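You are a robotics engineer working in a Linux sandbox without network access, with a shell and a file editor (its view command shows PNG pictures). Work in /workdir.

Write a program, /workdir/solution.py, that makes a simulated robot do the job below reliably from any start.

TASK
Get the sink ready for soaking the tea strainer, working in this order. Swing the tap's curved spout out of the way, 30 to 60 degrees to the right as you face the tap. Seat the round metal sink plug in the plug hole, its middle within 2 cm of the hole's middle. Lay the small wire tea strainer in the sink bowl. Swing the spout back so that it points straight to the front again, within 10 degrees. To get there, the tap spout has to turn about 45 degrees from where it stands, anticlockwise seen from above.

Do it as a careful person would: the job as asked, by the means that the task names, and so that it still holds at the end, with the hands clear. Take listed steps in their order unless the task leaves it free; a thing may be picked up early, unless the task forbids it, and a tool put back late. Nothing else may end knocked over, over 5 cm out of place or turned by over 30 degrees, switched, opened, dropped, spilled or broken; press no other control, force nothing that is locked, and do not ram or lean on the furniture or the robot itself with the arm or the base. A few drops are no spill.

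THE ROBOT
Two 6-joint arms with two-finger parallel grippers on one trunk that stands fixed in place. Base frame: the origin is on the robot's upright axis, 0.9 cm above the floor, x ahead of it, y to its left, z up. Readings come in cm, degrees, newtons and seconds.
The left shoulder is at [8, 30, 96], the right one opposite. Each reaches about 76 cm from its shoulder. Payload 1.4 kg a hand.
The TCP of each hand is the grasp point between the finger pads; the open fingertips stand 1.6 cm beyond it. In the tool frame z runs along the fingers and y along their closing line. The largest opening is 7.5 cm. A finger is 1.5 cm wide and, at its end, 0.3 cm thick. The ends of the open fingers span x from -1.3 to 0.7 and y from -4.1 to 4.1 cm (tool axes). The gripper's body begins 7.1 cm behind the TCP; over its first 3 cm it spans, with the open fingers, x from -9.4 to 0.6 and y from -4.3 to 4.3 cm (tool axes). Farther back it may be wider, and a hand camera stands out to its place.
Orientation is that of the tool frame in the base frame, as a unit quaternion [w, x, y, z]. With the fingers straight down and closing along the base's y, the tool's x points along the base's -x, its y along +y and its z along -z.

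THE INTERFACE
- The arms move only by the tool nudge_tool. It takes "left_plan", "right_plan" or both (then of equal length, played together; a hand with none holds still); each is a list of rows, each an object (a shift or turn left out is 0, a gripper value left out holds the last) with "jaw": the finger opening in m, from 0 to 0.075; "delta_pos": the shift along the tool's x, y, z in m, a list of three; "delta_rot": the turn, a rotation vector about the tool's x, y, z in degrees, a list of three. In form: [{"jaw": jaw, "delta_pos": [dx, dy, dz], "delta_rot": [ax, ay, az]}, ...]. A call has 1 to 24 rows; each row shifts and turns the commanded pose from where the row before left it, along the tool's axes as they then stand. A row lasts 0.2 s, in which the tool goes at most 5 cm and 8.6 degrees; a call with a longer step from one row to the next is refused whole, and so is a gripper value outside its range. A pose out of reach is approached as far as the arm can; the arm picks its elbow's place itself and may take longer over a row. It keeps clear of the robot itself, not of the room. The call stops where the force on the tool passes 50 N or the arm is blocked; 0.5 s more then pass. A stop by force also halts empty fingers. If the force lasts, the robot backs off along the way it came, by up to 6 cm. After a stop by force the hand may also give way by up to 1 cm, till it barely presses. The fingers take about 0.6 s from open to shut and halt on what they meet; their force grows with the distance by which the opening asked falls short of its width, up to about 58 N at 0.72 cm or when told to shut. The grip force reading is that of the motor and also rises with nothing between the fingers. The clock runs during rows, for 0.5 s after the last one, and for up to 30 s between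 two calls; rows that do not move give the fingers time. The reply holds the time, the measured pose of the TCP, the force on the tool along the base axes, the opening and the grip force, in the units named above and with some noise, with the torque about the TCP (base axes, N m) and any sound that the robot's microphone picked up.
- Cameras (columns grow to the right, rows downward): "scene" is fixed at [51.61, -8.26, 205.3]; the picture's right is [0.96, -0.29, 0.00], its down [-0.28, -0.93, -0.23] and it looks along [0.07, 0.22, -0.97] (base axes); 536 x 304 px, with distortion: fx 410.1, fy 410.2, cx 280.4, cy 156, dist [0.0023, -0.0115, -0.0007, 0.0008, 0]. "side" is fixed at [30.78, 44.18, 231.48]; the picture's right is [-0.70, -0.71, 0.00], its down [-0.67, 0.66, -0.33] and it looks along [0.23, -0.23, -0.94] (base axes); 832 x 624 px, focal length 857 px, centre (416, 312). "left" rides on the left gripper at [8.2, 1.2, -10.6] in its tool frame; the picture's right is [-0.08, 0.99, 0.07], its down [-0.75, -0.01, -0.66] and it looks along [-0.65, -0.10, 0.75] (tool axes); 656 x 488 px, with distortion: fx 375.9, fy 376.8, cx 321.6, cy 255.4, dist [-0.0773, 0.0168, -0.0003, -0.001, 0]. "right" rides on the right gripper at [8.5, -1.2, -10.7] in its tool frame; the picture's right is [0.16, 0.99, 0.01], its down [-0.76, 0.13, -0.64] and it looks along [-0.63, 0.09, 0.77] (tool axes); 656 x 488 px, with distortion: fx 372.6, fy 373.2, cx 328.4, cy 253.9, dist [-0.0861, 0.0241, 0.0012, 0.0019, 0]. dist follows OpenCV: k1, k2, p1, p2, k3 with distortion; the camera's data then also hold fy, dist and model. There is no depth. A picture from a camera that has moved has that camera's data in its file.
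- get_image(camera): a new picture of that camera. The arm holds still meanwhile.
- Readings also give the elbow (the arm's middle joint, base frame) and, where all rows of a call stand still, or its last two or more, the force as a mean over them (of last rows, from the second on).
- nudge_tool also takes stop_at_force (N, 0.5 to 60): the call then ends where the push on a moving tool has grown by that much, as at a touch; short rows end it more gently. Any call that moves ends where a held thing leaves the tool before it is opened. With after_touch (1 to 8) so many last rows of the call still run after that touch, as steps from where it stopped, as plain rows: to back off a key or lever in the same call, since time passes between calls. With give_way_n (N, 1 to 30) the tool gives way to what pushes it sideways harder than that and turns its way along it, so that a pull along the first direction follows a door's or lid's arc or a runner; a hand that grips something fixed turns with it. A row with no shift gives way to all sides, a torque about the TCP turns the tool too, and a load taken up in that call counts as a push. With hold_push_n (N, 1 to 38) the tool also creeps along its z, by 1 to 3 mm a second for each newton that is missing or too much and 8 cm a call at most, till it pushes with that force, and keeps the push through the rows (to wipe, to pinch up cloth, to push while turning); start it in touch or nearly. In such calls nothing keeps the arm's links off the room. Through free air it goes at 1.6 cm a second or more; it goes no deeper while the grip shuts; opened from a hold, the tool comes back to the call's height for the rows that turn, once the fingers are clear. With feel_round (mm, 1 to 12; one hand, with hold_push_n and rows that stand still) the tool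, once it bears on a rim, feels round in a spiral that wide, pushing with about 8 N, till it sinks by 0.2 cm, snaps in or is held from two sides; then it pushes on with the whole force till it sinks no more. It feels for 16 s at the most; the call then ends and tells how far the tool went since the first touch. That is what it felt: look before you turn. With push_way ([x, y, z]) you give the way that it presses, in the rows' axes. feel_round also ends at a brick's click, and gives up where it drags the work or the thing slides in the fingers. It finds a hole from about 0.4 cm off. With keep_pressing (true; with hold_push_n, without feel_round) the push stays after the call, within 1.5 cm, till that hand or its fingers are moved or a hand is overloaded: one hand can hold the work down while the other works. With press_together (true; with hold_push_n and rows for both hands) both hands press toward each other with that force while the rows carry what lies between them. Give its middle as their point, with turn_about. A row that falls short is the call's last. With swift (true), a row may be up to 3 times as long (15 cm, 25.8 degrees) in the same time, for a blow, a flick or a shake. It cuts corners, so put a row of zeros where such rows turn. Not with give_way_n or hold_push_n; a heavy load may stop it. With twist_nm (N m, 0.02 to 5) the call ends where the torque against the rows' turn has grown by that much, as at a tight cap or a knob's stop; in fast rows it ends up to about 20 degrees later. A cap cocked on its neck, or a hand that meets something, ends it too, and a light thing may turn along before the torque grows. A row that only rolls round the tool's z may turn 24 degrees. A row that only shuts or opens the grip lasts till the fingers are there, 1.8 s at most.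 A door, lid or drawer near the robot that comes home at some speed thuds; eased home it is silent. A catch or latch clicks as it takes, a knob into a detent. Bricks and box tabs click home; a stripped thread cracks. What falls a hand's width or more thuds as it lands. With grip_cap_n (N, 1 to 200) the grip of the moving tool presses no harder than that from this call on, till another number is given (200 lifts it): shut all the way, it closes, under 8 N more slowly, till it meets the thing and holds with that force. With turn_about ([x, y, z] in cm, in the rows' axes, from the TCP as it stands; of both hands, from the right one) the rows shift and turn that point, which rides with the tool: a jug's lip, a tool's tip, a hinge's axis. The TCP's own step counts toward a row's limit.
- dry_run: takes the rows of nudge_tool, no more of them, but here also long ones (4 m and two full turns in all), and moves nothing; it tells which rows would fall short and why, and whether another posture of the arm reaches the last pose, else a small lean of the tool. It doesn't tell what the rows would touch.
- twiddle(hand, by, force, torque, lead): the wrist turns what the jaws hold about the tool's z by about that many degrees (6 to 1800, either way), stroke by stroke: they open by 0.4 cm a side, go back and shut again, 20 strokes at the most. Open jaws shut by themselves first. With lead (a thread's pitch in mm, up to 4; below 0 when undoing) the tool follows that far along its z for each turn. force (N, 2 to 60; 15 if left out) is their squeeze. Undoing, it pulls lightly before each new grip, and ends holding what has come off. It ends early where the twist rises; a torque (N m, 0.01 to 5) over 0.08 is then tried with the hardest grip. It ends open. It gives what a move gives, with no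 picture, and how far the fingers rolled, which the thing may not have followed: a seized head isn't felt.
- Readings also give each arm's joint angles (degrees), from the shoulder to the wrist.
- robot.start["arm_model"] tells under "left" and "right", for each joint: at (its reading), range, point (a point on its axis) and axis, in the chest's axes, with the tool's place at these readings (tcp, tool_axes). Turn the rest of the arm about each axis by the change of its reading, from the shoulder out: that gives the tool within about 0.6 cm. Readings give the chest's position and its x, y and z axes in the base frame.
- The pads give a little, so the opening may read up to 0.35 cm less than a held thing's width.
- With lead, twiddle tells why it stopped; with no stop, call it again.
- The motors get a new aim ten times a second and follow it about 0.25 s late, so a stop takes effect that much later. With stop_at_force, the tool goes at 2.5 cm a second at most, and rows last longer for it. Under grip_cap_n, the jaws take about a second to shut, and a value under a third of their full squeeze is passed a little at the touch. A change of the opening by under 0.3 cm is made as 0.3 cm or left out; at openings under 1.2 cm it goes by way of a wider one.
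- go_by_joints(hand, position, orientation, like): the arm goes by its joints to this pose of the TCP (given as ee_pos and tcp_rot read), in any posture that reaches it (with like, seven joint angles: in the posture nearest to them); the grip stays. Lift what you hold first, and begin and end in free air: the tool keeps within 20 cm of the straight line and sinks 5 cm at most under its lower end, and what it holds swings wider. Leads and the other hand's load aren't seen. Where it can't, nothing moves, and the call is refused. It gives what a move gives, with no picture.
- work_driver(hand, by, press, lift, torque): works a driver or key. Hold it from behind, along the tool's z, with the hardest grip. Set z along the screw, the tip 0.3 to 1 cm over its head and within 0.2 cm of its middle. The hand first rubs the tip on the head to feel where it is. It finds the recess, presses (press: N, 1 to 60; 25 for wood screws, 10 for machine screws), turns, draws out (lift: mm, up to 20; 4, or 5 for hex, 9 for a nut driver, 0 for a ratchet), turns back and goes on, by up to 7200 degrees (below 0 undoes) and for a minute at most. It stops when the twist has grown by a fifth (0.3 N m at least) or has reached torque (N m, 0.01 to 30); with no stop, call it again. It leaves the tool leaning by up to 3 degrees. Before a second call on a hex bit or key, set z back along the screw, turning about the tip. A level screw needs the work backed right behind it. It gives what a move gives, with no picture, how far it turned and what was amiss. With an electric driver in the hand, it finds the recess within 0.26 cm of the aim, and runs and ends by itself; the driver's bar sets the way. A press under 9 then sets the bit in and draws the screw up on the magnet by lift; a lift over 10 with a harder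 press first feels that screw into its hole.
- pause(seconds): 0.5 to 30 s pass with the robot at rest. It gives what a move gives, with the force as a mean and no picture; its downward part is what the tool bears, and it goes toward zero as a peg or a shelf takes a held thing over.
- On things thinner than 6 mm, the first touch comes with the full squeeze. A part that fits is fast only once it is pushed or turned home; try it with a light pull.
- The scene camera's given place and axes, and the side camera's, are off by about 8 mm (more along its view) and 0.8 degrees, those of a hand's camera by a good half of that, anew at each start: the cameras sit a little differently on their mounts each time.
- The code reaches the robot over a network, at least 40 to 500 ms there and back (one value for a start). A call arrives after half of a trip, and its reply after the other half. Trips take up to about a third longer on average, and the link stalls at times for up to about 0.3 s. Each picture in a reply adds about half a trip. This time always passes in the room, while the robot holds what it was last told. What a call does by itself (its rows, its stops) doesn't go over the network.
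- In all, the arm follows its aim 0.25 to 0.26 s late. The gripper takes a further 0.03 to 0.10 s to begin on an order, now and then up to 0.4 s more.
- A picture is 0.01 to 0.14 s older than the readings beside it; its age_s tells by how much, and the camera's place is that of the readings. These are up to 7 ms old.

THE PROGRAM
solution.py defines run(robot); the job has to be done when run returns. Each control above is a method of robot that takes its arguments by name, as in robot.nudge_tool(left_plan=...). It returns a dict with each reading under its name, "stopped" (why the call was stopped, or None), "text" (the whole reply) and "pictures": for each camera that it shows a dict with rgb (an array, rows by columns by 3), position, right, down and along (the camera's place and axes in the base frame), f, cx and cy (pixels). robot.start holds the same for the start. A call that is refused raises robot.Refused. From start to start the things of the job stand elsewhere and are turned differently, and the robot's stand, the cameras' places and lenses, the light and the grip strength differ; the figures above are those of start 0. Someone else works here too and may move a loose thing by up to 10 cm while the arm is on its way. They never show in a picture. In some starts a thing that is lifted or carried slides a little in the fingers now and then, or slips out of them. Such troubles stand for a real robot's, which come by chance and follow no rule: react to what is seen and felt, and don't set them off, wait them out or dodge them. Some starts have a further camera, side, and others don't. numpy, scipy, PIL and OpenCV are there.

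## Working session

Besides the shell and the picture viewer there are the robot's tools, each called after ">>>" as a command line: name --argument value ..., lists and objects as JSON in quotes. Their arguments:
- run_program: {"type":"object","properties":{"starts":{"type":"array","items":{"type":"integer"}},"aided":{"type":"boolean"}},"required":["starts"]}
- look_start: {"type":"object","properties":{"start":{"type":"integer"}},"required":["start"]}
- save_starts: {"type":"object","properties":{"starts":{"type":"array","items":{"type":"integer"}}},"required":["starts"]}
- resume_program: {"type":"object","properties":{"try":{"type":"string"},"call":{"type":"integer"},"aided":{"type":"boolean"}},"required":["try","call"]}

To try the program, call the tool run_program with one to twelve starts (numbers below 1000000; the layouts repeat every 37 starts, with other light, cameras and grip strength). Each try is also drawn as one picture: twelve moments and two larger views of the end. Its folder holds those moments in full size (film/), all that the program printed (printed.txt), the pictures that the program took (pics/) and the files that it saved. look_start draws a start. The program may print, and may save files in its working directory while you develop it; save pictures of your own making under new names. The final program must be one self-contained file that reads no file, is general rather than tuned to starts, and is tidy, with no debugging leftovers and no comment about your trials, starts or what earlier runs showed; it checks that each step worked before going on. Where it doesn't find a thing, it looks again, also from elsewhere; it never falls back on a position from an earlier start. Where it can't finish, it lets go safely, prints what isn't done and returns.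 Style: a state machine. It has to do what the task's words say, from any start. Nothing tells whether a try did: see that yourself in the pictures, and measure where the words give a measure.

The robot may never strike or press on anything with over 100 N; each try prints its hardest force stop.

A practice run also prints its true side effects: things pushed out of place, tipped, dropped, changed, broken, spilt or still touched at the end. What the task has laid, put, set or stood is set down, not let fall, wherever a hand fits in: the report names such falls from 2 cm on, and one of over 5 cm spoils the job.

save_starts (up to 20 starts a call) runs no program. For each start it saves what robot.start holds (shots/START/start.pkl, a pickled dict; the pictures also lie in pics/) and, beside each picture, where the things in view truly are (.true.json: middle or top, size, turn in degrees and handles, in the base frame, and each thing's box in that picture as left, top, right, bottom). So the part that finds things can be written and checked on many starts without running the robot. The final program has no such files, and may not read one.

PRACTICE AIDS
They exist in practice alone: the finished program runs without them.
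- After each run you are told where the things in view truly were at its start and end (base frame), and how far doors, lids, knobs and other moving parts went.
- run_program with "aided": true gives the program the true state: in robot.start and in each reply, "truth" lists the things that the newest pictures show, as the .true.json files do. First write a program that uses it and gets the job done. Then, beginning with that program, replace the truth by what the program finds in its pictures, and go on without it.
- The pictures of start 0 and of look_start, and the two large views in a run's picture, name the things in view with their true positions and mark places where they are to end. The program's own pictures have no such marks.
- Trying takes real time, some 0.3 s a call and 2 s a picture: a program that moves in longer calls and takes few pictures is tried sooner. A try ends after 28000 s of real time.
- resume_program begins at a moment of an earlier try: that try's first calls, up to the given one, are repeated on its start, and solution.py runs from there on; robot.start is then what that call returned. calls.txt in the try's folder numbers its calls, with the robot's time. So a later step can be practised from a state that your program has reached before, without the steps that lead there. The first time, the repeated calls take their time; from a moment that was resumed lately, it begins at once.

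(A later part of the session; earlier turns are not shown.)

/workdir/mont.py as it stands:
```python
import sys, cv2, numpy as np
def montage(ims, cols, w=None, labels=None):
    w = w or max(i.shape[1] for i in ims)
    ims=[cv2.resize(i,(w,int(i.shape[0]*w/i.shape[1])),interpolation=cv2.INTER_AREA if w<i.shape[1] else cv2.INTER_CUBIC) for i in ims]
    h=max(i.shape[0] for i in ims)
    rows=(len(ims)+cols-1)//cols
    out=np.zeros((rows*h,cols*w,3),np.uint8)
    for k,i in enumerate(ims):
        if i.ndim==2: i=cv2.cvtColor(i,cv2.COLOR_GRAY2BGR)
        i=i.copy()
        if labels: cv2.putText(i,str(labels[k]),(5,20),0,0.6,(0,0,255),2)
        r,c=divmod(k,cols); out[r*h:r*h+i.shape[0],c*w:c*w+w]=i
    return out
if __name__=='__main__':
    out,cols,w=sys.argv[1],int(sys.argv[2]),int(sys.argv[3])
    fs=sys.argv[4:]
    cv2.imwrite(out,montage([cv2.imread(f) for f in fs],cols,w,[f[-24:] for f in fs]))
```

View /workdir/tmp/m.png

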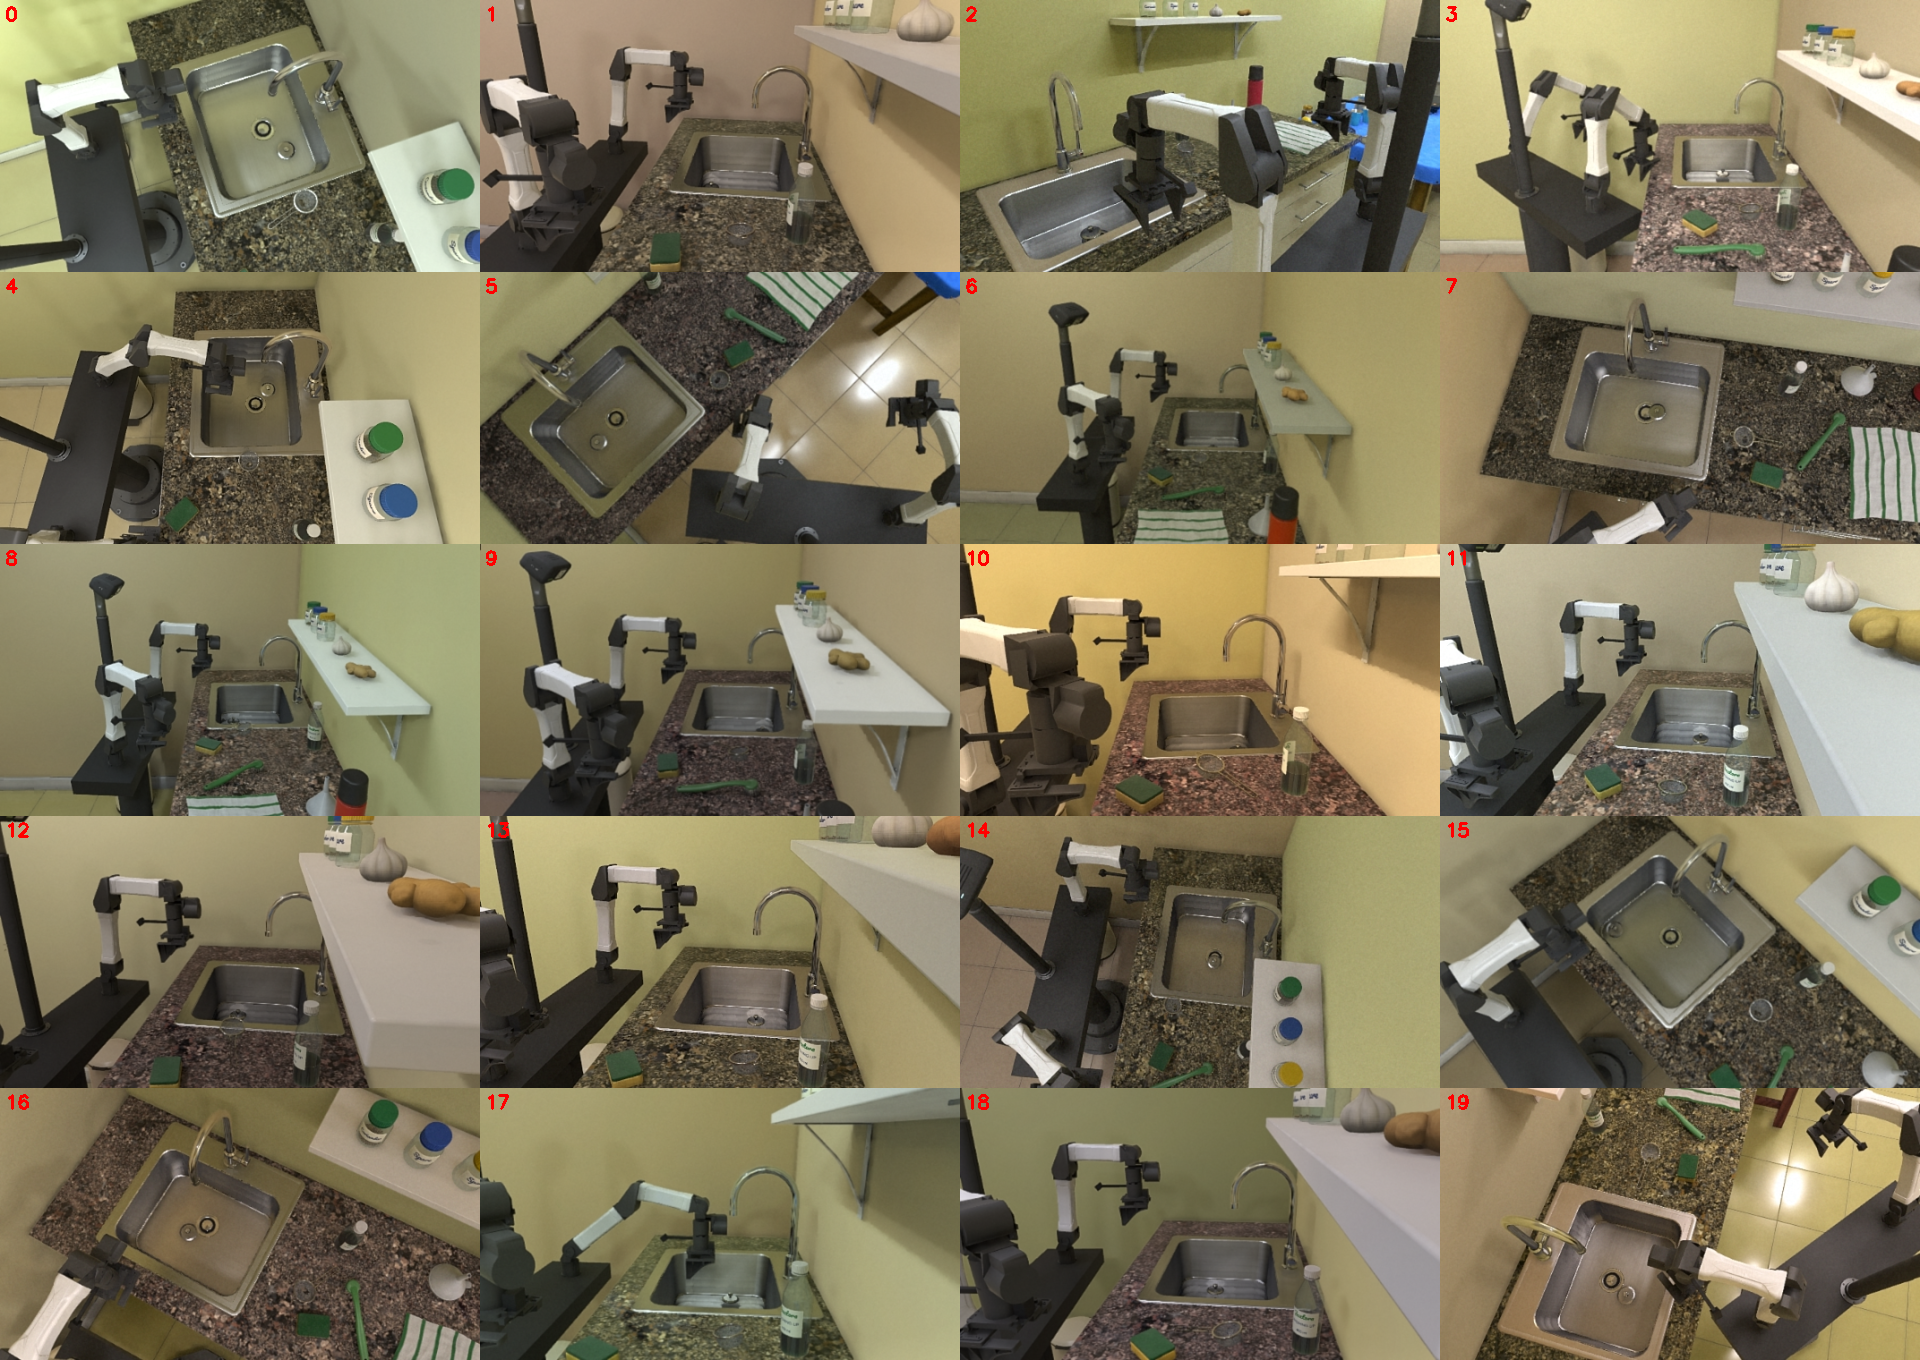

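```bash
cd /workdir; cat > data.py <<'E'
import pickle, json, glob, numpy as np
def load(i):
    s=pickle.load(open(f'/workdir/shots/{i}/start.pkl','rb'))
    T={}
    for f in glob.glob(f'/workdir/shots/{i}/pics/*.true.json'):
        for t in json.load(open(f))['things']:
            T[t['name']]=t
    return s,T
E
python3 - <<'E'
import cv2
from data import *
from mont import montage
ims=[]
for i in range(20):
    s,T=load(i)
    p=s['pictures']['side']
    ims.append(p['rgb'][:,:,::-1])
    print(i,p['position'],p['along'],p['f'], list(T))
    for n in ['tap spout','plug','kitchen sink plug hole','tea strainer','sink bowl inside']:
        if n in T: print('   ',{k:v for k,v in T[n].items() if k not in('box','moves')})
cv2.imwrite('tmp/m2.png',montage(ims,4,500,list(range(20))))
E
```

```text
0 [ 30.78  44.18 231.48] [ 0.2341 -0.2313 -0.9443] 857.2 ['tap spout', 'plug', 'kitchen sink plug hole', 'tea strainer', 'sink bowl inside', 'sponge', 'dish cloth', 'dish brush', 'top sink unit drawer']
    {'name': 'tap spout', 'centre': [77.9, 24.0, 117.3], 'handles': [[66.7, 23.5, 113.7]], 'axis': [0.0, 0.0, 1.0], 'pivot': [85.7, 24.3, 99.4], 'now': 0.0, 'shut_open': [0.0, 60.0]}
    {'name': 'plug', 'centre': [70.9, 13.2, 74.5], 'size': [6.8, 6.8, 2.7], 'yaw': -78.0, 'tilt': 0, 'foot_top_z': [73.1, 75.8], 'handles': [[70.9, 13.2, 75.4]]}
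    {'name': 'kitchen sink plug hole', 'top': [65.2, 23.5, 73.1], 'size': [2.4, 2.4], 'yaw': -88.0}
    {'name': 'tea strainer', 'centre': [64.6, -8.2, 92.5], 'size': [18.4, 6.5, 4.7], 'yaw': 19.0, 'tilt': 0, 'foot_top_z': [90.1, 94.8], 'handles': [[60.8, -9.5, 91.5]]}
    {'name': 'sink bowl inside', 'top': [62.2, 23.3, 73.1], 'size': [43.6, 34.6], 'yaw': -88.0}
1 [2.8450e+01 1.0000e-01 2.0258e+02] [ 0.2442 -0.0134 -0.9696] 819.7 ['tap spout', 'plug', 'kitchen sink plug hole', 'tea strainer', 'sink bowl inside', 'sponge', 'dish brush', 'dish cloth', 'top sink unit drawer']
    {'name': 'tap spout', 'centre': [76.9, 15.8, 118.8], 'handles': [[65.7, 16.0, 115.1]], 'axis': [0.0, 0.0, 1.0], 'pivot': [84.7, 15.6, 100.8], 'now': 0.0, 'shut_open': [0.0, 60.0]}
    {'name': 'plug', 'centre': [49.3, 21.9, 75.9], 'size': [6.8, 6.8, 2.7], 'yaw': 74.0, 'tilt': 0, 'foot_top_z': [74.6, 77.3], 'handles': [[49.3, 21.9, 76.8]]}
    {'name': 'kitchen sink plug hole', 'top': [64.2, 16.0, 74.6], 'size': [2.4, 2.4], 'yaw': -91.0}
    {'name': 'tea strainer', 'centre': [60.3, -27.0, 93.9], 'size': [18.4, 6.5, 4.7], 'yaw': -76.0, 'tilt': 0, 'foot_top_z': [91.6, 96.3], 'handles': [[59.3, -23.1, 93.0]]}
    {'name': 'sink bowl inside', 'top': [61.2, 16.0, 74.6], 'size': [43.6, 34.6], 'yaw': -91.0}
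2 [ 51.11 -31.57 206.03] [ 0.0539  0.4212 -0.9054] 808.3 ['tap spout', 'plug', 'kitchen sink plug hole', 'tea strainer', 'sink bowl inside', 'dish cloth', 'dish brush', 'sponge', 'top sink unit drawer']
    {'name': 'tap spout', 'centre': [83.5, 25.3, 119.2], 'handles': [[72.3, 26.2, 115.5]], 'axis': [0.0, 0.0, 1.0], 'pivot': [91.2, 24.6, 101.2], 'now': 0.0, 'shut_open': [0.0, 60.0]}
    {'name': 'plug', 'centre': [74.3, 26.3, 76.3], 'size': [6.8, 6.8, 2.7], 'yaw': 71.0, 'tilt': 0, 'foot_top_z': [75.0, 77.7], 'handles': [[74.3, 26.3, 77.2]]}
    {'name': 'kitchen sink plug hole', 'top': [70.8, 26.3, 75.0], 'size': [2.4, 2.4], 'yaw': -95.0}
    {'name': 'tea strainer', 'centre': [65.7, -11.3, 94.3], 'size': [18.4, 6.5, 4.7], 'yaw': -34.0, 'tilt': 0, 'foot_top_z': [92.0, 96.7], 'handles': [[62.4, -9.1, 93.4]]}
    {'name': 'sink bowl inside', 'top': [67.8, 26.6, 75.0], 'size': [43.6, 34.6], 'yaw': -95.0}
3 [ 20.59 -23.19 211.75] [ 0.3021 -0.0908 -0.9489] 701.9 ['tap spout', 'plug', 'kitchen sink plug hole', 'tea strainer', 'sink bowl inside']
    {'name': 'tap spout', 'centre': [75.1, -56.3, 117.6], 'handles': [[67.7, -47.8, 113.9]], 'axis': [0.0, 0.0, 1.0], 'pivot': [80.2, -62.1, 99.6], 'now': 0.0, 'shut_open': [0.0, 60.0]}
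    {'name': 'plug', 'centre': [79.6, -33.9, 74.7], 'size': [6.8, 6.8, 2.7], 'yaw': 170.0, 'tilt': 0, 'foot_top_z': [73.4, 76.1], 'handles': [[79.6, -33.9, 75.6]]}
    {'name': 'kitchen sink plug hole', 'top': [66.7, -46.6, 73.4], 'size': [2.4, 2.4], 'yaw': -139.0}
    {'name': 'tea strainer', 'centre': [32.2, -72.9, 92.7], 'size': [18.4, 6.5, 4.7], 'yaw': -98.0, 'tilt': 0, 'foot_top_z': [90.4, 95.1], 'handles': [[32.8, -69.0, 91.8]]}
    {'name': 'sink bowl inside', 'top': [64.8, -44.4, 73.4], 'size': [43.6, 34.6], 'yaw': -139.0}
4 [ 76.28  50.42 228.86] [-0.1276 -0.3011 -0.945 ] 857.2 ['tap spout', 'plug', 'kitchen sink plug hole', 'tea strainer', 'sink bowl inside', 'sponge', 'dish brush', 'top sink unit drawer', 'tap lever', 'dish cloth']
    {'name': 'tap spout', 'centre': [81.1, 29.2, 118.2], 'handles': [[69.9, 28.3, 114.5]], 'axis': [0.0, 0.0, 1.0], 'pivot': [88.9, 29.9, 100.2], 'now': 0.0, 'shut_open': [0.0, 60.0]}
    {'name': 'plug', 'centre': [73.5, 35.3, 75.3], 'size': [6.8, 6.8, 2.7], 'yaw': -30.0, 'tilt': 0, 'foot_top_z': [74.0, 76.7], 'handles': [[73.5, 35.3, 76.2]]}
    {'name': 'kitchen sink plug hole', 'top': [68.4, 28.2, 74.0], 'size': [2.4, 2.4], 'yaw': -85.0}
    {'name': 'tea strainer', 'centre': [68.1, -5.4, 93.3], 'size': [18.4, 6.5, 4.7], 'yaw': 107.0, 'tilt': 0, 'foot_top_z': [91.0, 95.7], 'handles': [[69.2, -9.3, 92.4]]}
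    {'name': 'sink bowl inside', 'top': [65.5, 27.9, 74.0], 'size': [43.6, 34.6], 'yaw': -85.0}
5 [-32.15  46.22 199.68] [ 0.555  -0.0746 -0.8285] 699.4 ['tap spout', 'plug', 'kitchen sink plug hole', 'tea strainer', 'sink bowl inside', 'sponge', 'dish brush']
    {'name': 'tap spout', 'centre': [40.6, 86.4, 119.0], 'handles': [[33.5, 77.7, 115.4]], 'axis': [0.0, 0.0, 1.0], 'pivot': [45.5, 92.4, 101.0], 'now': 0.0, 'shut_open': [0.0, 60.0]}
    {'name': 'plug', 'centre': [22.3, 82.3, 76.1], 'size': [6.8, 6.8, 2.7], 'yaw': -57.0, 'tilt': 0, 'foot_top_z': [74.8, 77.5], 'handles': [[22.3, 82.3, 77.0]]}
    {'name': 'kitchen sink plug hole', 'top': [32.5, 76.6, 74.8], 'size': [2.4, 2.4], 'yaw': -39.0}
    {'name': 'tea strainer', 'centre': [50.6, 40.8, 94.2], 'size': [18.4, 6.5, 4.7], 'yaw': -117.0, 'tilt': 0, 'foot_top_z': [91.8, 96.5], 'handles': [[52.4, 44.4, 93.2]]}
    {'name': 'sink bowl inside', 'top': [30.6, 74.2, 74.8], 'size': [43.6, 34.6], 'yaw': -39.0}
6 [ 58.12 -21.34 203.28] [ 0.0519  0.1937 -0.9797] 679.7 ['tap spout', 'plug', 'kitchen sink plug hole', 'tea strainer', 'sink bowl inside', 'sponge', 'dish brush', 'dish cloth', 'top sink unit drawer']
    {'name': 'tap spout', 'centre': [80.2, 17.0, 118.1], 'handles': [[69.0, 17.1, 114.4]], 'axis': [0.0, 0.0, 1.0], 'pivot': [88.0, 16.9, 100.1], 'now': 0.0, 'shut_open': [0.0, 60.0]}
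    {'name': 'plug', 'centre': [65.5, 24.2, 75.2], 'size': [6.8, 6.8, 2.7], 'yaw': -22.0, 'tilt': 0, 'foot_top_z': [73.8, 76.5], 'handles': [[65.5, 24.2, 76.1]]}
    {'name': 'kitchen sink plug hole', 'top': [67.5, 17.1, 73.8], 'size': [2.4, 2.4], 'yaw': -91.0}
    {'name': 'tea strainer', 'centre': [59.6, -26.6, 93.2], 'size': [18.4, 6.5, 4.7], 'yaw': 100.0, 'tilt': 0, 'foot_top_z': [90.8, 95.6], 'handles': [[60.3, -30.6, 92.3]]}
    {'name': 'sink bowl inside', 'top': [64.5, 17.1, 73.8], 'size': [43.6, 34.6], 'yaw': -91.0}
7 [110.45  -6.99 181.07] [-0.5063  0.4892 -0.7102] 690.8 ['tap spout', 'plug', 'kitchen sink plug hole', 'tea strainer', 'sink bowl inside', 'sponge']
    {'name': 'tap spout', 'centre': [62.6, 70.2, 117.8], 'handles': [[54.0, 62.9, 114.2]], 'axis': [0.0, 0.0, 1.0], 'pivot': [68.5, 75.2, 99.8], 'now': 0.0, 'shut_open': [0.0, 60.0]}
    {'name': 'plug', 'centre': [56.4, 59.4, 74.9], 'size': [6.8, 6.8, 2.7], 'yaw': 174.0, 'tilt': 0, 'foot_top_z': [73.6, 76.3], 'handles': [[56.4, 59.4, 75.8]]}
    {'name': 'kitchen sink plug hole', 'top': [52.9, 62.0, 73.6], 'size': [2.4, 2.4], 'yaw': -50.0}
    {'name': 'tea strainer', 'centre': [72.6, 24.2, 93.0], 'size': [18.4, 6.5, 4.7], 'yaw': 130.0, 'tilt': 0, 'foot_top_z': [90.6, 95.3], 'handles': [[75.1, 21.1, 92.0]]}
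    {'name': 'sink bowl inside', 'top': [50.6, 60.0, 73.6], 'size': [43.6, 34.6], 'yaw': -50.0}
8 [ 52.31 -27.25 201.2 ] [ 0.0196  0.3576 -0.9337] 857.2 ['tap spout', 'plug', 'kitchen sink plug hole', 'tea strainer', 'sink bowl inside', 'sponge', 'dish brush', 'dish cloth']
    {'name': 'tap spout', 'centre': [77.9, 18.4, 119.2], 'handles': [[66.7, 17.6, 115.5]], 'axis': [0.0, 0.0, 1.0], 'pivot': [85.6, 19.0, 101.2], 'now': 0.0, 'shut_open': [0.0, 60.0]}
    {'name': 'plug', 'centre': [51.8, 27.3, 76.3], 'size': [6.8, 6.8, 2.7], 'yaw': 57.0, 'tilt': 0, 'foot_top_z': [75.0, 77.7], 'handles': [[51.8, 27.3, 77.2]]}
    {'name': 'kitchen sink plug hole', 'top': [65.2, 17.5, 75.0], 'size': [2.4, 2.4], 'yaw': -86.0}
    {'name': 'tea strainer', 'centre': [54.4, -14.0, 94.3], 'size': [18.4, 6.5, 4.7], 'yaw': -4.0, 'tilt': 0, 'foot_top_z': [92.0, 96.7], 'handles': [[50.4, -13.7, 93.4]]}
    {'name': 'sink bowl inside', 'top': [62.2, 17.2, 75.0], 'size': [43.6, 34.6], 'yaw': -86.0}
9 [ 45.73 -39.17 201.15] [ 0.117   0.4778 -0.8706] 762.0 ['tap spout', 'plug', 'kitchen sink plug hole', 'tea strainer', 'sink bowl inside', 'sponge', 'dish cloth', 'dish brush', 'top sink unit drawer']
    {'name': 'tap spout', 'centre': [79.8, 24.1, 118.7], 'handles': [[68.6, 24.6, 115.0]], 'axis': [0.0, 0.0, 1.0], 'pivot': [87.6, 23.7, 100.7], 'now': 0.0, 'shut_open': [0.0, 60.0]}
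    {'name': 'plug', 'centre': [75.7, 32.0, 75.8], 'size': [6.8, 6.8, 2.7], 'yaw': -153.0, 'tilt': 0, 'foot_top_z': [74.5, 77.2], 'handles': [[75.7, 32.0, 76.7]]}
    {'name': 'kitchen sink plug hole', 'top': [67.1, 24.7, 74.5], 'size': [2.4, 2.4], 'yaw': -93.0}
    {'name': 'tea strainer', 'centre': [60.2, -13.9, 93.8], 'size': [18.4, 6.5, 4.7], 'yaw': -52.0, 'tilt': 0, 'foot_top_z': [91.5, 96.2], 'handles': [[57.7, -10.7, 92.9]]}
    {'name': 'sink bowl inside', 'top': [64.1, 24.9, 74.5], 'size': [43.6, 34.6], 'yaw': -93.0}
10 [ 37.77  -0.91 203.28] [ 0.176   0.0105 -0.9843] 857.2 ['tap spout', 'plug', 'kitchen sink plug hole', 'tea strainer', 'sink bowl inside', 'sponge', 'dish brush', 'dish cloth', 'top sink unit drawer']
    {'name': 'tap spout', 'centre': [77.2, 15.9, 117.4], 'handles': [[66.0, 16.3, 113.7]], 'axis': [0.0, 0.0, 1.0], 'pivot': [85.0, 15.6, 99.4], 'now': 0.0, 'shut_open': [0.0, 60.0]}
    {'name': 'plug', 'centre': [73.1, 23.3, 74.5], 'size': [6.8, 6.8, 2.7], 'yaw': 101.0, 'tilt': 0, 'foot_top_z': [73.1, 75.8], 'handles': [[73.1, 23.3, 75.4]]}
    {'name': 'kitchen sink plug hole', 'top': [64.5, 16.3, 73.1], 'size': [2.4, 2.4], 'yaw': -92.0}
    {'name': 'tea strainer', 'centre': [58.7, -23.0, 92.5], 'size': [18.4, 6.5, 4.7], 'yaw': 131.0, 'tilt': 0, 'foot_top_z': [90.1, 94.9], 'handles': [[61.3, -26.0, 91.5]]}
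    {'name': 'sink bowl inside', 'top': [61.5, 16.4, 73.1], 'size': [43.6, 34.6], 'yaw': -92.0}
11 [1.2320e+01 1.3000e-01 1.9701e+02] [ 0.3833 -0.0988 -0.9183] 773.3 ['tap spout', 'plug', 'kitchen sink plug hole', 'tea strainer', 'sink bowl inside', 'sponge', 'dish brush', 'dish cloth', 'top sink unit drawer']
    {'name': 'tap spout', 'centre': [76.6, 18.1, 118.7], 'handles': [[65.4, 17.8, 115.0]], 'axis': [0.0, 0.0, 1.0], 'pivot': [84.4, 18.3, 100.7], 'now': 0.0, 'shut_open': [0.0, 60.0]}
    {'name': 'plug', 'centre': [64.4, 26.3, 75.8], 'size': [6.8, 6.8, 2.7], 'yaw': -46.0, 'tilt': 0, 'foot_top_z': [74.5, 77.2], 'handles': [[64.4, 26.3, 76.7]]}
    {'name': 'kitchen sink plug hole', 'top': [63.9, 17.8, 74.5], 'size': [2.4, 2.4], 'yaw': -89.0}
    {'name': 'tea strainer', 'centre': [63.4, -25.3, 93.8], 'size': [18.4, 6.5, 4.7], 'yaw': -111.0, 'tilt': 0, 'foot_top_z': [91.5, 96.2], 'handles': [[64.8, -21.5, 92.9]]}
    {'name': 'sink bowl inside', 'top': [60.9, 17.7, 74.5], 'size': [43.6, 34.6], 'yaw': -89.0}
12 [ 48.92 -30.93 204.03] [ 0.0529  0.4445 -0.8942] 789.4 ['tap spout', 'plug', 'kitchen sink plug hole', 'tea strainer', 'sink bowl inside', 'sponge', 'dish cloth', 'dish brush', 'top sink unit drawer']
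    {'name': 'tap spout', 'centre': [79.1, 30.0, 119.0], 'handles': [[67.9, 29.5, 115.4]], 'axis': [0.0, 0.0, 1.0], 'pivot': [86.9, 30.3, 101.0], 'now': 0.0, 'shut_open': [0.0, 60.0]}
    {'name': 'plug', 'centre': [55.5, 39.5, 76.1], 'size': [6.8, 6.8, 2.7], 'yaw': 7.0, 'tilt': 0, 'foot_top_z': [74.8, 77.5], 'handles': [[55.5, 39.5, 77.0]]}
    {'name': 'kitchen sink plug hole', 'top': [66.4, 29.4, 74.8], 'size': [2.4, 2.4], 'yaw': -88.0}
    {'name': 'tea strainer', 'centre': [62.1, -6.6, 94.2], 'size': [18.4, 6.5, 4.7], 'yaw': 102.0, 'tilt': 0, 'foot_top_z': [91.8, 96.5], 'handles': [[62.9, -10.5, 93.2]]}
    {'name': 'sink bowl inside', 'top': [63.4, 29.3, 74.8], 'size': [43.6, 34.6], 'yaw': -88.0}
13 [ 54.91 -40.24 196.59] [ 0.0312  0.4367 -0.899 ] 708.6 ['tap spout', 'plug', 'kitchen sink plug hole', 'tea strainer', 'sink bowl inside', 'sponge', 'dish brush', 'dish cloth', 'top sink unit drawer']
    {'name': 'tap spout', 'centre': [78.2, 17.9, 118.0], 'handles': [[67.0, 17.6, 114.3]], 'axis': [0.0, 0.0, 1.0], 'pivot': [86.0, 18.1, 100.0], 'now': 0.0, 'shut_open': [0.0, 60.0]}
    {'name': 'plug', 'centre': [66.9, 28.4, 75.1], 'size': [6.8, 6.8, 2.7], 'yaw': -140.0, 'tilt': 0, 'foot_top_z': [73.7, 76.4], 'handles': [[66.9, 28.4, 76.0]]}
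    {'name': 'kitchen sink plug hole', 'top': [65.5, 17.5, 73.8], 'size': [2.4, 2.4], 'yaw': -88.0}
    {'name': 'tea strainer', 'centre': [64.9, -20.5, 93.1], 'size': [18.4, 6.5, 4.7], 'yaw': -49.0, 'tilt': 0, 'foot_top_z': [90.7, 95.5], 'handles': [[62.3, -17.4, 92.2]]}
    {'name': 'sink bowl inside', 'top': [62.5, 17.4, 73.8], 'size': [43.6, 34.6], 'yaw': -88.0}
14 [ 20.47   1.78 198.66] [ 0.2948 -0.1178 -0.9483] 725.6 ['tap spout', 'plug', 'kitchen sink plug hole', 'tea strainer', 'sink bowl inside', 'sponge', 'dish brush', 'dish cloth', 'top sink unit drawer']
    {'name': 'tap spout', 'centre': [81.2, 15.4, 117.7], 'handles': [[70.0, 15.8, 114.1]], 'axis': [0.0, 0.0, 1.0], 'pivot': [89.0, 15.1, 99.8], 'now': 0.0, 'shut_open': [0.0, 60.0]}
    {'name': 'plug', 'centre': [68.3, 13.6, 74.9], 'size': [6.8, 6.8, 2.7], 'yaw': -85.0, 'tilt': 0, 'foot_top_z': [73.5, 76.2], 'handles': [[68.3, 13.6, 75.8]]}
    {'name': 'kitchen sink plug hole', 'top': [68.5, 15.9, 73.5], 'size': [2.4, 2.4], 'yaw': -92.0}
    {'name': 'tea strainer', 'centre': [56.6, -13.9, 92.9], 'size': [18.4, 6.5, 4.7], 'yaw': 176.0, 'tilt': 0, 'foot_top_z': [90.5, 95.2], 'handles': [[60.6, -14.2, 91.9]]}
    {'name': 'sink bowl inside', 'top': [65.5, 16.0, 73.5], 'size': [43.6, 34.6], 'yaw': -92.0}
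15 [ 38.29  47.46 230.4 ] [ 0.1732 -0.2709 -0.9469] 857.2 ['tap spout', 'plug', 'kitchen sink plug hole', 'tea strainer', 'sink bowl inside', 'sponge', 'dish brush', 'dish cloth']
    {'name': 'tap spout', 'centre': [79.8, 20.5, 118.5], 'handles': [[68.6, 20.2, 114.9]], 'axis': [0.0, 0.0, 1.0], 'pivot': [87.6, 20.8, 100.6], 'now': 0.0, 'shut_open': [0.0, 60.0]}
    {'name': 'plug', 'centre': [52.2, 36.5, 75.7], 'size': [6.8, 6.8, 2.7], 'yaw': -114.0, 'tilt': 0, 'foot_top_z': [74.3, 77.0], 'handles': [[52.2, 36.5, 76.6]]}
    {'name': 'kitchen sink plug hole', 'top': [67.1, 20.1, 74.3], 'size': [2.4, 2.4], 'yaw': -88.0}
    {'name': 'tea strainer', 'centre': [64.4, -23.1, 93.7], 'size': [18.4, 6.5, 4.7], 'yaw': 23.0, 'tilt': 0, 'foot_top_z': [91.3, 96.0], 'handles': [[60.7, -24.7, 92.7]]}
    {'name': 'sink bowl inside', 'top': [64.1, 20.0, 74.3], 'size': [43.6, 34.6], 'yaw': -88.0}
16 [ 82.46  56.41 184.36] [-0.2544 -0.4885 -0.8347] 857.2 ['tap spout', 'plug', 'kitchen sink plug hole', 'tea strainer', 'sink bowl inside', 'sponge', 'dish cloth', 'dish brush', 'top sink unit drawer']
    {'name': 'tap spout', 'centre': [80.5, 21.7, 118.7], 'handles': [[69.3, 22.1, 115.0]], 'axis': [0.0, 0.0, 1.0], 'pivot': [88.3, 21.4, 100.7], 'now': 0.0, 'shut_open': [0.0, 60.0]}
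    {'name': 'plug', 'centre': [62.3, 27.3, 75.8], 'size': [6.8, 6.8, 2.7], 'yaw': 172.0, 'tilt': 0, 'foot_top_z': [74.4, 77.1], 'handles': [[62.3, 27.3, 76.7]]}
    {'name': 'kitchen sink plug hole', 'top': [67.8, 22.2, 74.4], 'size': [2.4, 2.4], 'yaw': -92.0}
    {'name': 'tea strainer', 'centre': [61.5, -21.2, 93.8], 'size': [18.4, 6.5, 4.7], 'yaw': 150.0, 'tilt': 0, 'foot_top_z': [91.4, 96.2], 'handles': [[65.0, -23.2, 92.8]]}
    {'name': 'sink bowl inside', 'top': [64.8, 22.3, 74.4], 'size': [43.6, 34.6], 'yaw': -92.0}
17 [ 32.46 -20.39 201.82] [ 0.2752  0.2748 -0.9213] 835.0 ['tap spout', 'plug', 'kitchen sink plug hole', 'tea strainer', 'sink bowl inside', 'sponge', 'dish brush', 'dish cloth', 'tap lever', 'top sink unit drawer']
    {'name': 'tap spout', 'centre': [76.7, 19.6, 118.3], 'handles': [[65.5, 19.7, 114.6]], 'axis': [0.0, 0.0, 1.0], 'pivot': [84.5, 19.6, 100.3], 'now': 0.0, 'shut_open': [0.0, 60.0]}
    {'name': 'plug', 'centre': [64.9, 37.6, 75.4], 'size': [6.8, 6.8, 2.7], 'yaw': -47.0, 'tilt': 0, 'foot_top_z': [74.1, 76.8], 'handles': [[64.9, 37.6, 76.3]]}
    {'name': 'kitchen sink plug hole', 'top': [64.0, 19.7, 74.1], 'size': [2.4, 2.4], 'yaw': -90.0}
    {'name': 'tea strainer', 'centre': [60.9, -19.0, 93.5], 'size': [18.4, 6.5, 4.7], 'yaw': -28.0, 'tilt': 0, 'foot_top_z': [91.1, 95.8], 'handles': [[57.3, -17.1, 92.5]]}
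    {'name': 'sink bowl inside', 'top': [61.0, 19.7, 74.1], 'size': [43.6, 34.6], 'yaw': -90.0}
18 [ 43.14 -29.56 201.67] [ 0.1063  0.348  -0.9315] 763.0 ['tap spout', 'plug', 'kitchen sink plug hole', 'tea strainer', 'sink bowl inside', 'sponge', 'dish brush', 'dish cloth', 'top sink unit drawer']
    {'name': 'tap spout', 'centre': [81.5, 15.5, 117.4], 'handles': [[70.4, 16.6, 113.7]], 'axis': [0.0, 0.0, 1.0], 'pivot': [89.3, 14.6, 99.4], 'now': 0.0, 'shut_open': [0.0, 60.0]}
    {'name': 'plug', 'centre': [64.1, 29.1, 74.5], 'size': [6.8, 6.8, 2.7], 'yaw': -45.0, 'tilt': 0, 'foot_top_z': [73.1, 75.8], 'handles': [[64.1, 29.1, 75.4]]}
    {'name': 'kitchen sink plug hole', 'top': [68.9, 16.8, 73.2], 'size': [2.4, 2.4], 'yaw': -96.0}
    {'name': 'tea strainer', 'centre': [61.9, -24.3, 92.5], 'size': [18.4, 6.5, 4.7], 'yaw': -22.0, 'tilt': 0, 'foot_top_z': [90.1, 94.9], 'handles': [[58.2, -22.8, 91.6]]}
    {'name': 'sink bowl inside', 'top': [65.9, 17.1, 73.2], 'size': [43.6, 34.6], 'yaw': -96.0}
19 [ 27.71 -10.44 205.61] [ 0.1654  0.3331 -0.9283] 472.1 ['tap spout', 'plug', 'kitchen sink plug hole', 'tea strainer', 'sink bowl inside']
    {'name': 'tap spout', 'centre': [58.4, 72.8, 118.8], 'handles': [[49.7, 65.7, 115.1]], 'axis': [0.0, 0.0, 1.0], 'pivot': [64.4, 77.7, 100.8], 'now': 0.0, 'shut_open': [0.0, 60.0]}
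    {'name': 'plug', 'centre': [40.7, 63.3, 75.9], 'size': [6.8, 6.8, 2.7], 'yaw': -155.0, 'tilt': 0, 'foot_top_z': [74.6, 77.3], 'handles': [[40.7, 63.3, 76.8]]}
    {'name': 'kitchen sink plug hole', 'top': [48.5, 64.8, 74.6], 'size': [2.4, 2.4], 'yaw': -51.0}
    {'name': 'tea strainer', 'centre': [72.0, 31.8, 93.9], 'size': [18.4, 6.5, 4.7], 'yaw': -53.0, 'tilt': 0, 'foot_top_z': [91.6, 96.3], 'handles': [[69.6, 35.0, 93.0]]}
    {'name': 'sink bowl inside', 'top': [46.2, 62.9, 74.6], 'size': [43.6, 34.6], 'yaw': -51.0}
```

View /workdir/tmp/m2.png

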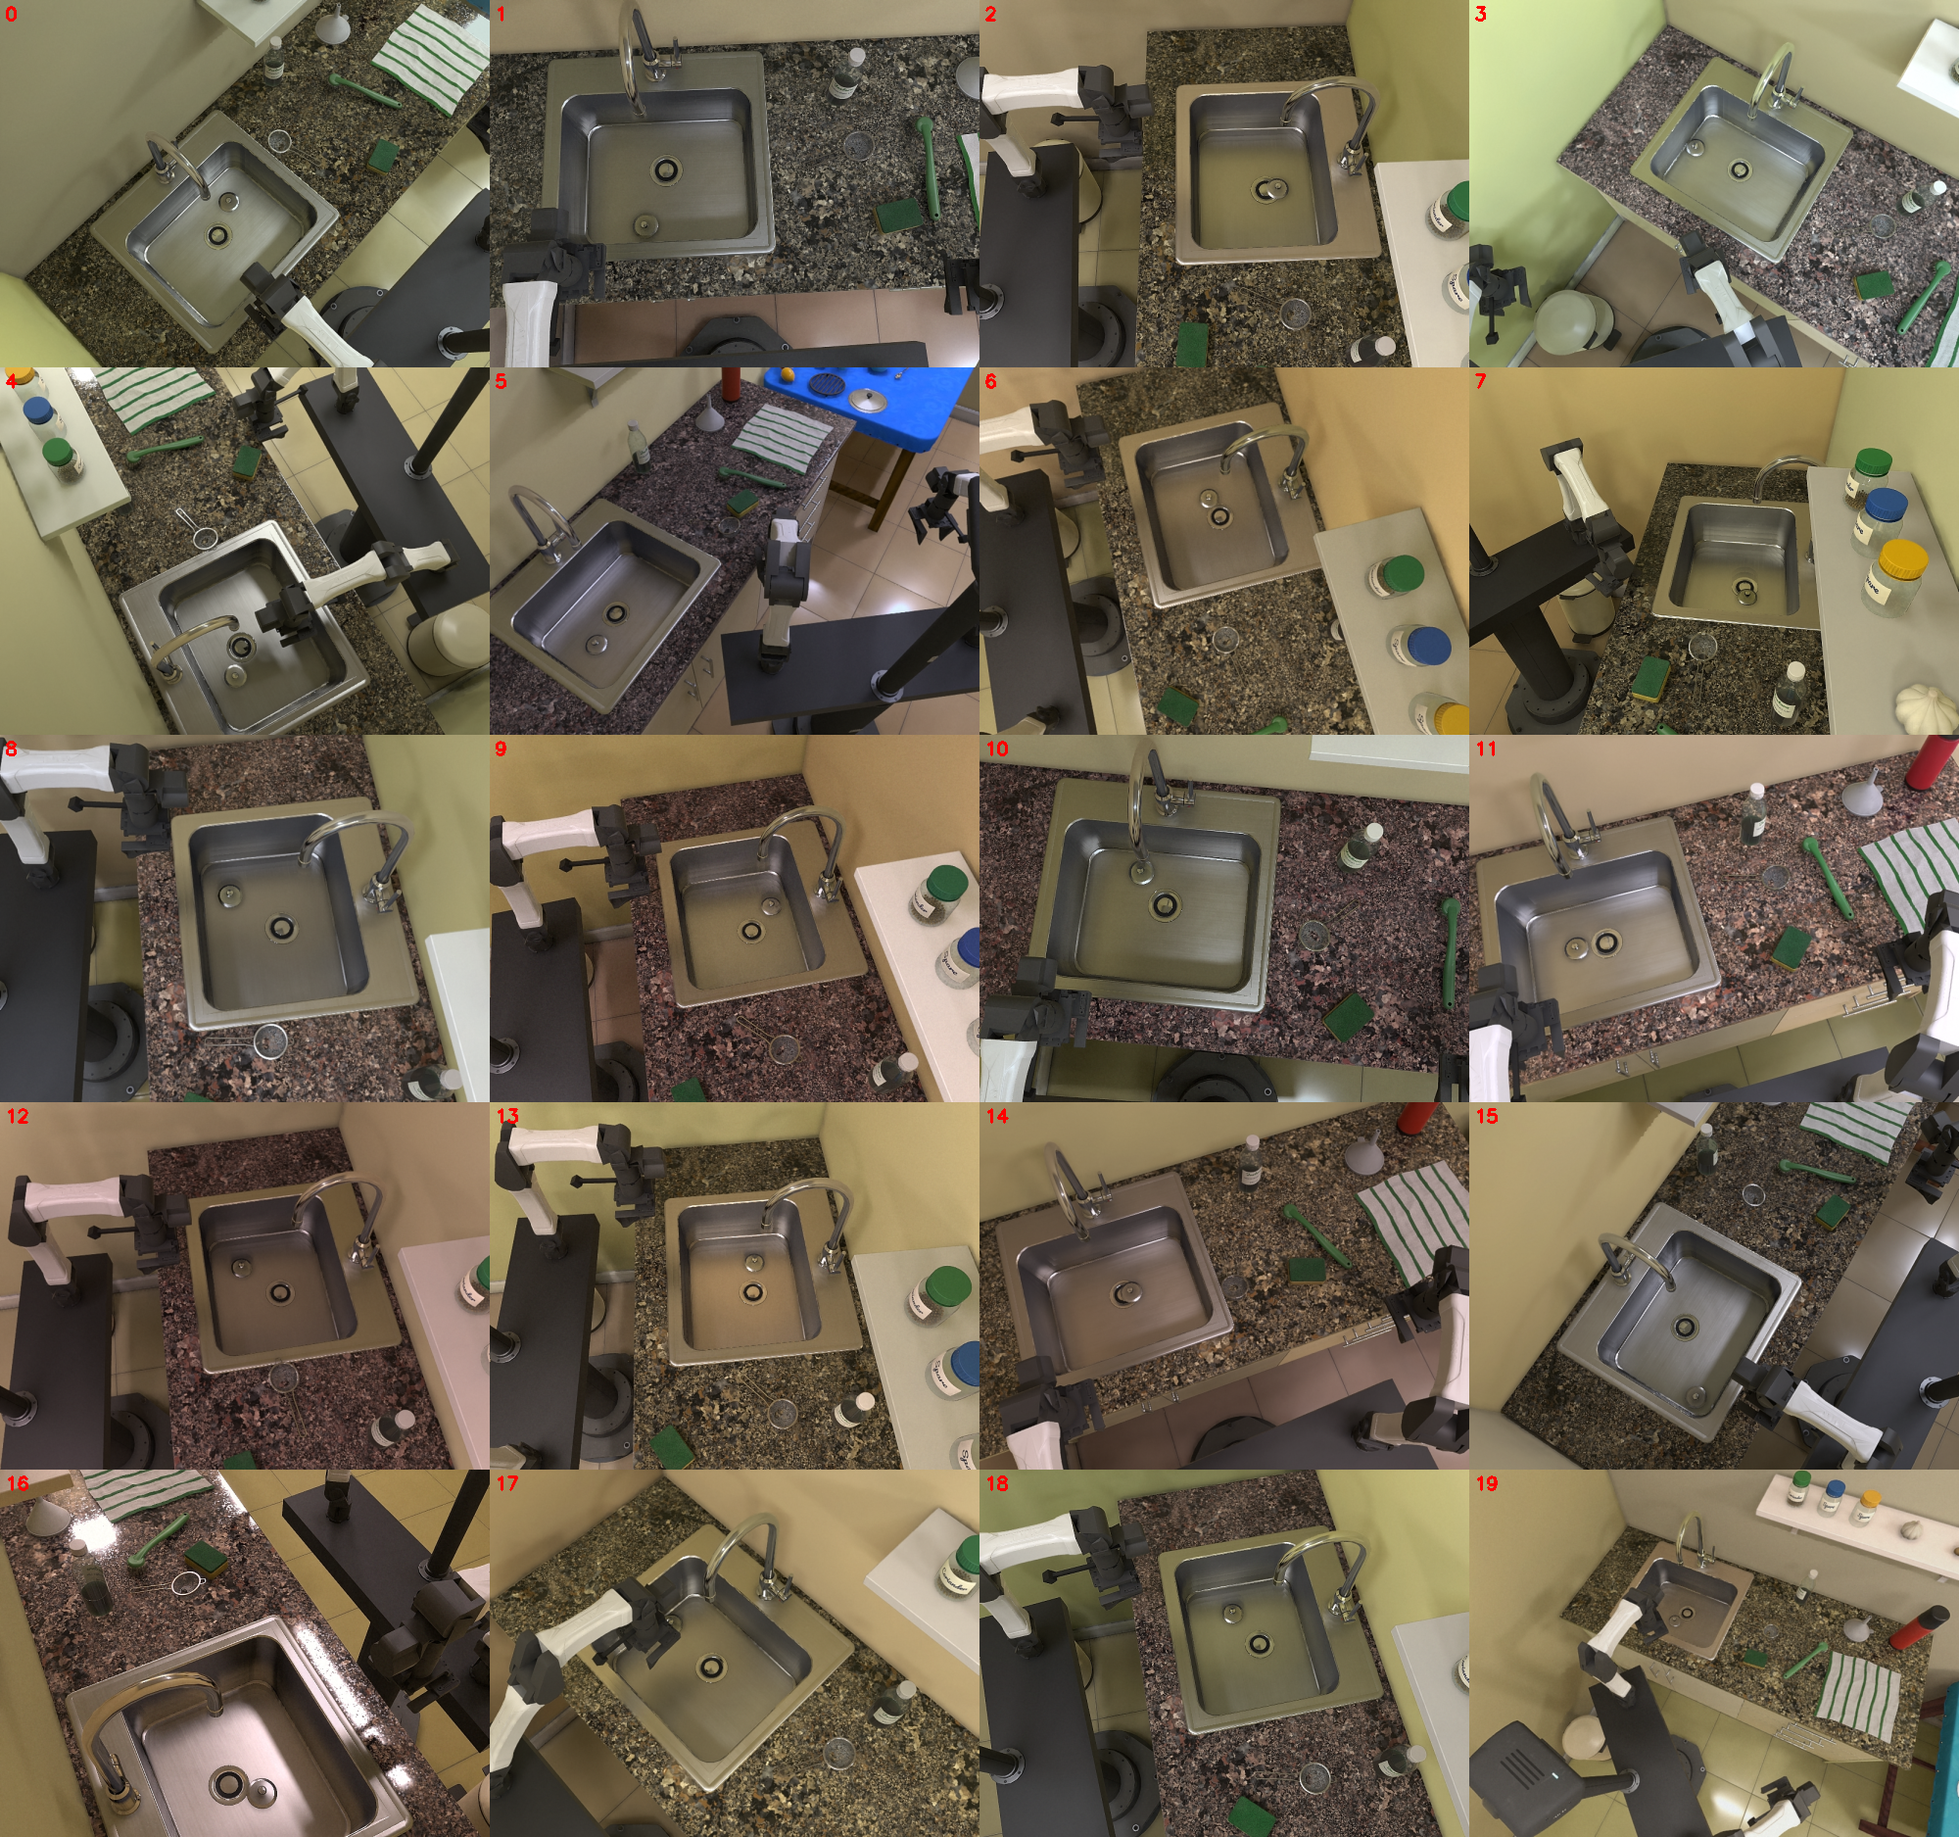

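>>> save_starts --starts '[20,21,22,23,24,25,26,27,28,29,30,31,32,33,34,35,36,37,38,39]'

```text
shots/20: start.pkl, pics/000_scene.true.json, pics/000_right.true.json, pics/000_left.true.json, pics/000_side.true.json
shots/21: start.pkl, pics/000_scene.true.json, pics/000_right.true.json, pics/000_left.true.json, pics/000_side.true.json
shots/22: start.pkl, pics/000_scene.true.json, pics/000_right.true.json, pics/000_left.true.json, pics/000_side.true.json
shots/23: start.pkl, pics/000_scene.true.json, pics/000_right.true.json, pics/000_left.true.json, pics/000_side.true.json
shots/24: start.pkl, pics/000_scene.true.json, pics/000_right.true.json, pics/000_left.true.json, pics/000_side.true.json
shots/25: start.pkl, pics/000_scene.true.json, pics/000_right.true.json, pics/000_left.true.json, pics/000_side.true.json
shots/26: start.pkl, pics/000_scene.true.json, pics/000_right.true.json, pics/000_left.true.json, pics/000_side.true.json
shots/27: start.pkl, pics/000_scene.true.json, pics/000_right.true.json, pics/000_left.true.json, pics/000_side.true.json
shots/28: start.pkl, pics/000_scene.true.json, pics/000_right.true.json, pics/000_left.true.json, pics/000_side.true.json
shots/29: start.pkl, pics/000_scene.true.json, pics/000_right.true.json, pics/000_left.true.json, pics/000_side.true.json
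shots/30: start.pkl, pics/000_scene.true.json, pics/000_right.true.json, pics/000_left.true.json, pics/000_side.true.json
shots/31: start.pkl, pics/000_scene.true.json, pics/000_right.true.json, pics/000_left.true.json, pics/000_side.true.json
shots/32: start.pkl, pics/000_scene.true.json, pics/000_right.true.json, pics/000_left.true.json, pics/000_side.true.json
shots/33: start.pkl, pics/000_scene.true.json, pics/000_right.true.json, pics/000_left.true.json, pics/000_side.true.json
shots/34: start.pkl, pics/000_scene.true.json, pics/000_right.true.json, pics/000_left.true.json, pics/000_side.true.json
shots/35: start.pkl, pics/000_scene.true.json, pics/000_right.true.json, pics/000_left.true.json, pics/000_side.true.json
shots/36: start.pkl, pics/000_scene.true.json, pics/000_right.true.json, pics/000_left.true.json, pics/000_side.true.json
shots/37: start.pkl, pics/000_scene.true.json, pics/000_right.true.json, pics/000_left.true.json, pics/000_side.true.json
shots/38: start.pkl, pics/000_scene.true.json, pics/000_right.true.json, pics/000_left.true.json, pics/000_side.true.json
shots/39: start.pkl, pics/000_scene.true.json, pics/000_right.true.json, pics/000_left.true.json, pics/000_side.true.json
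```

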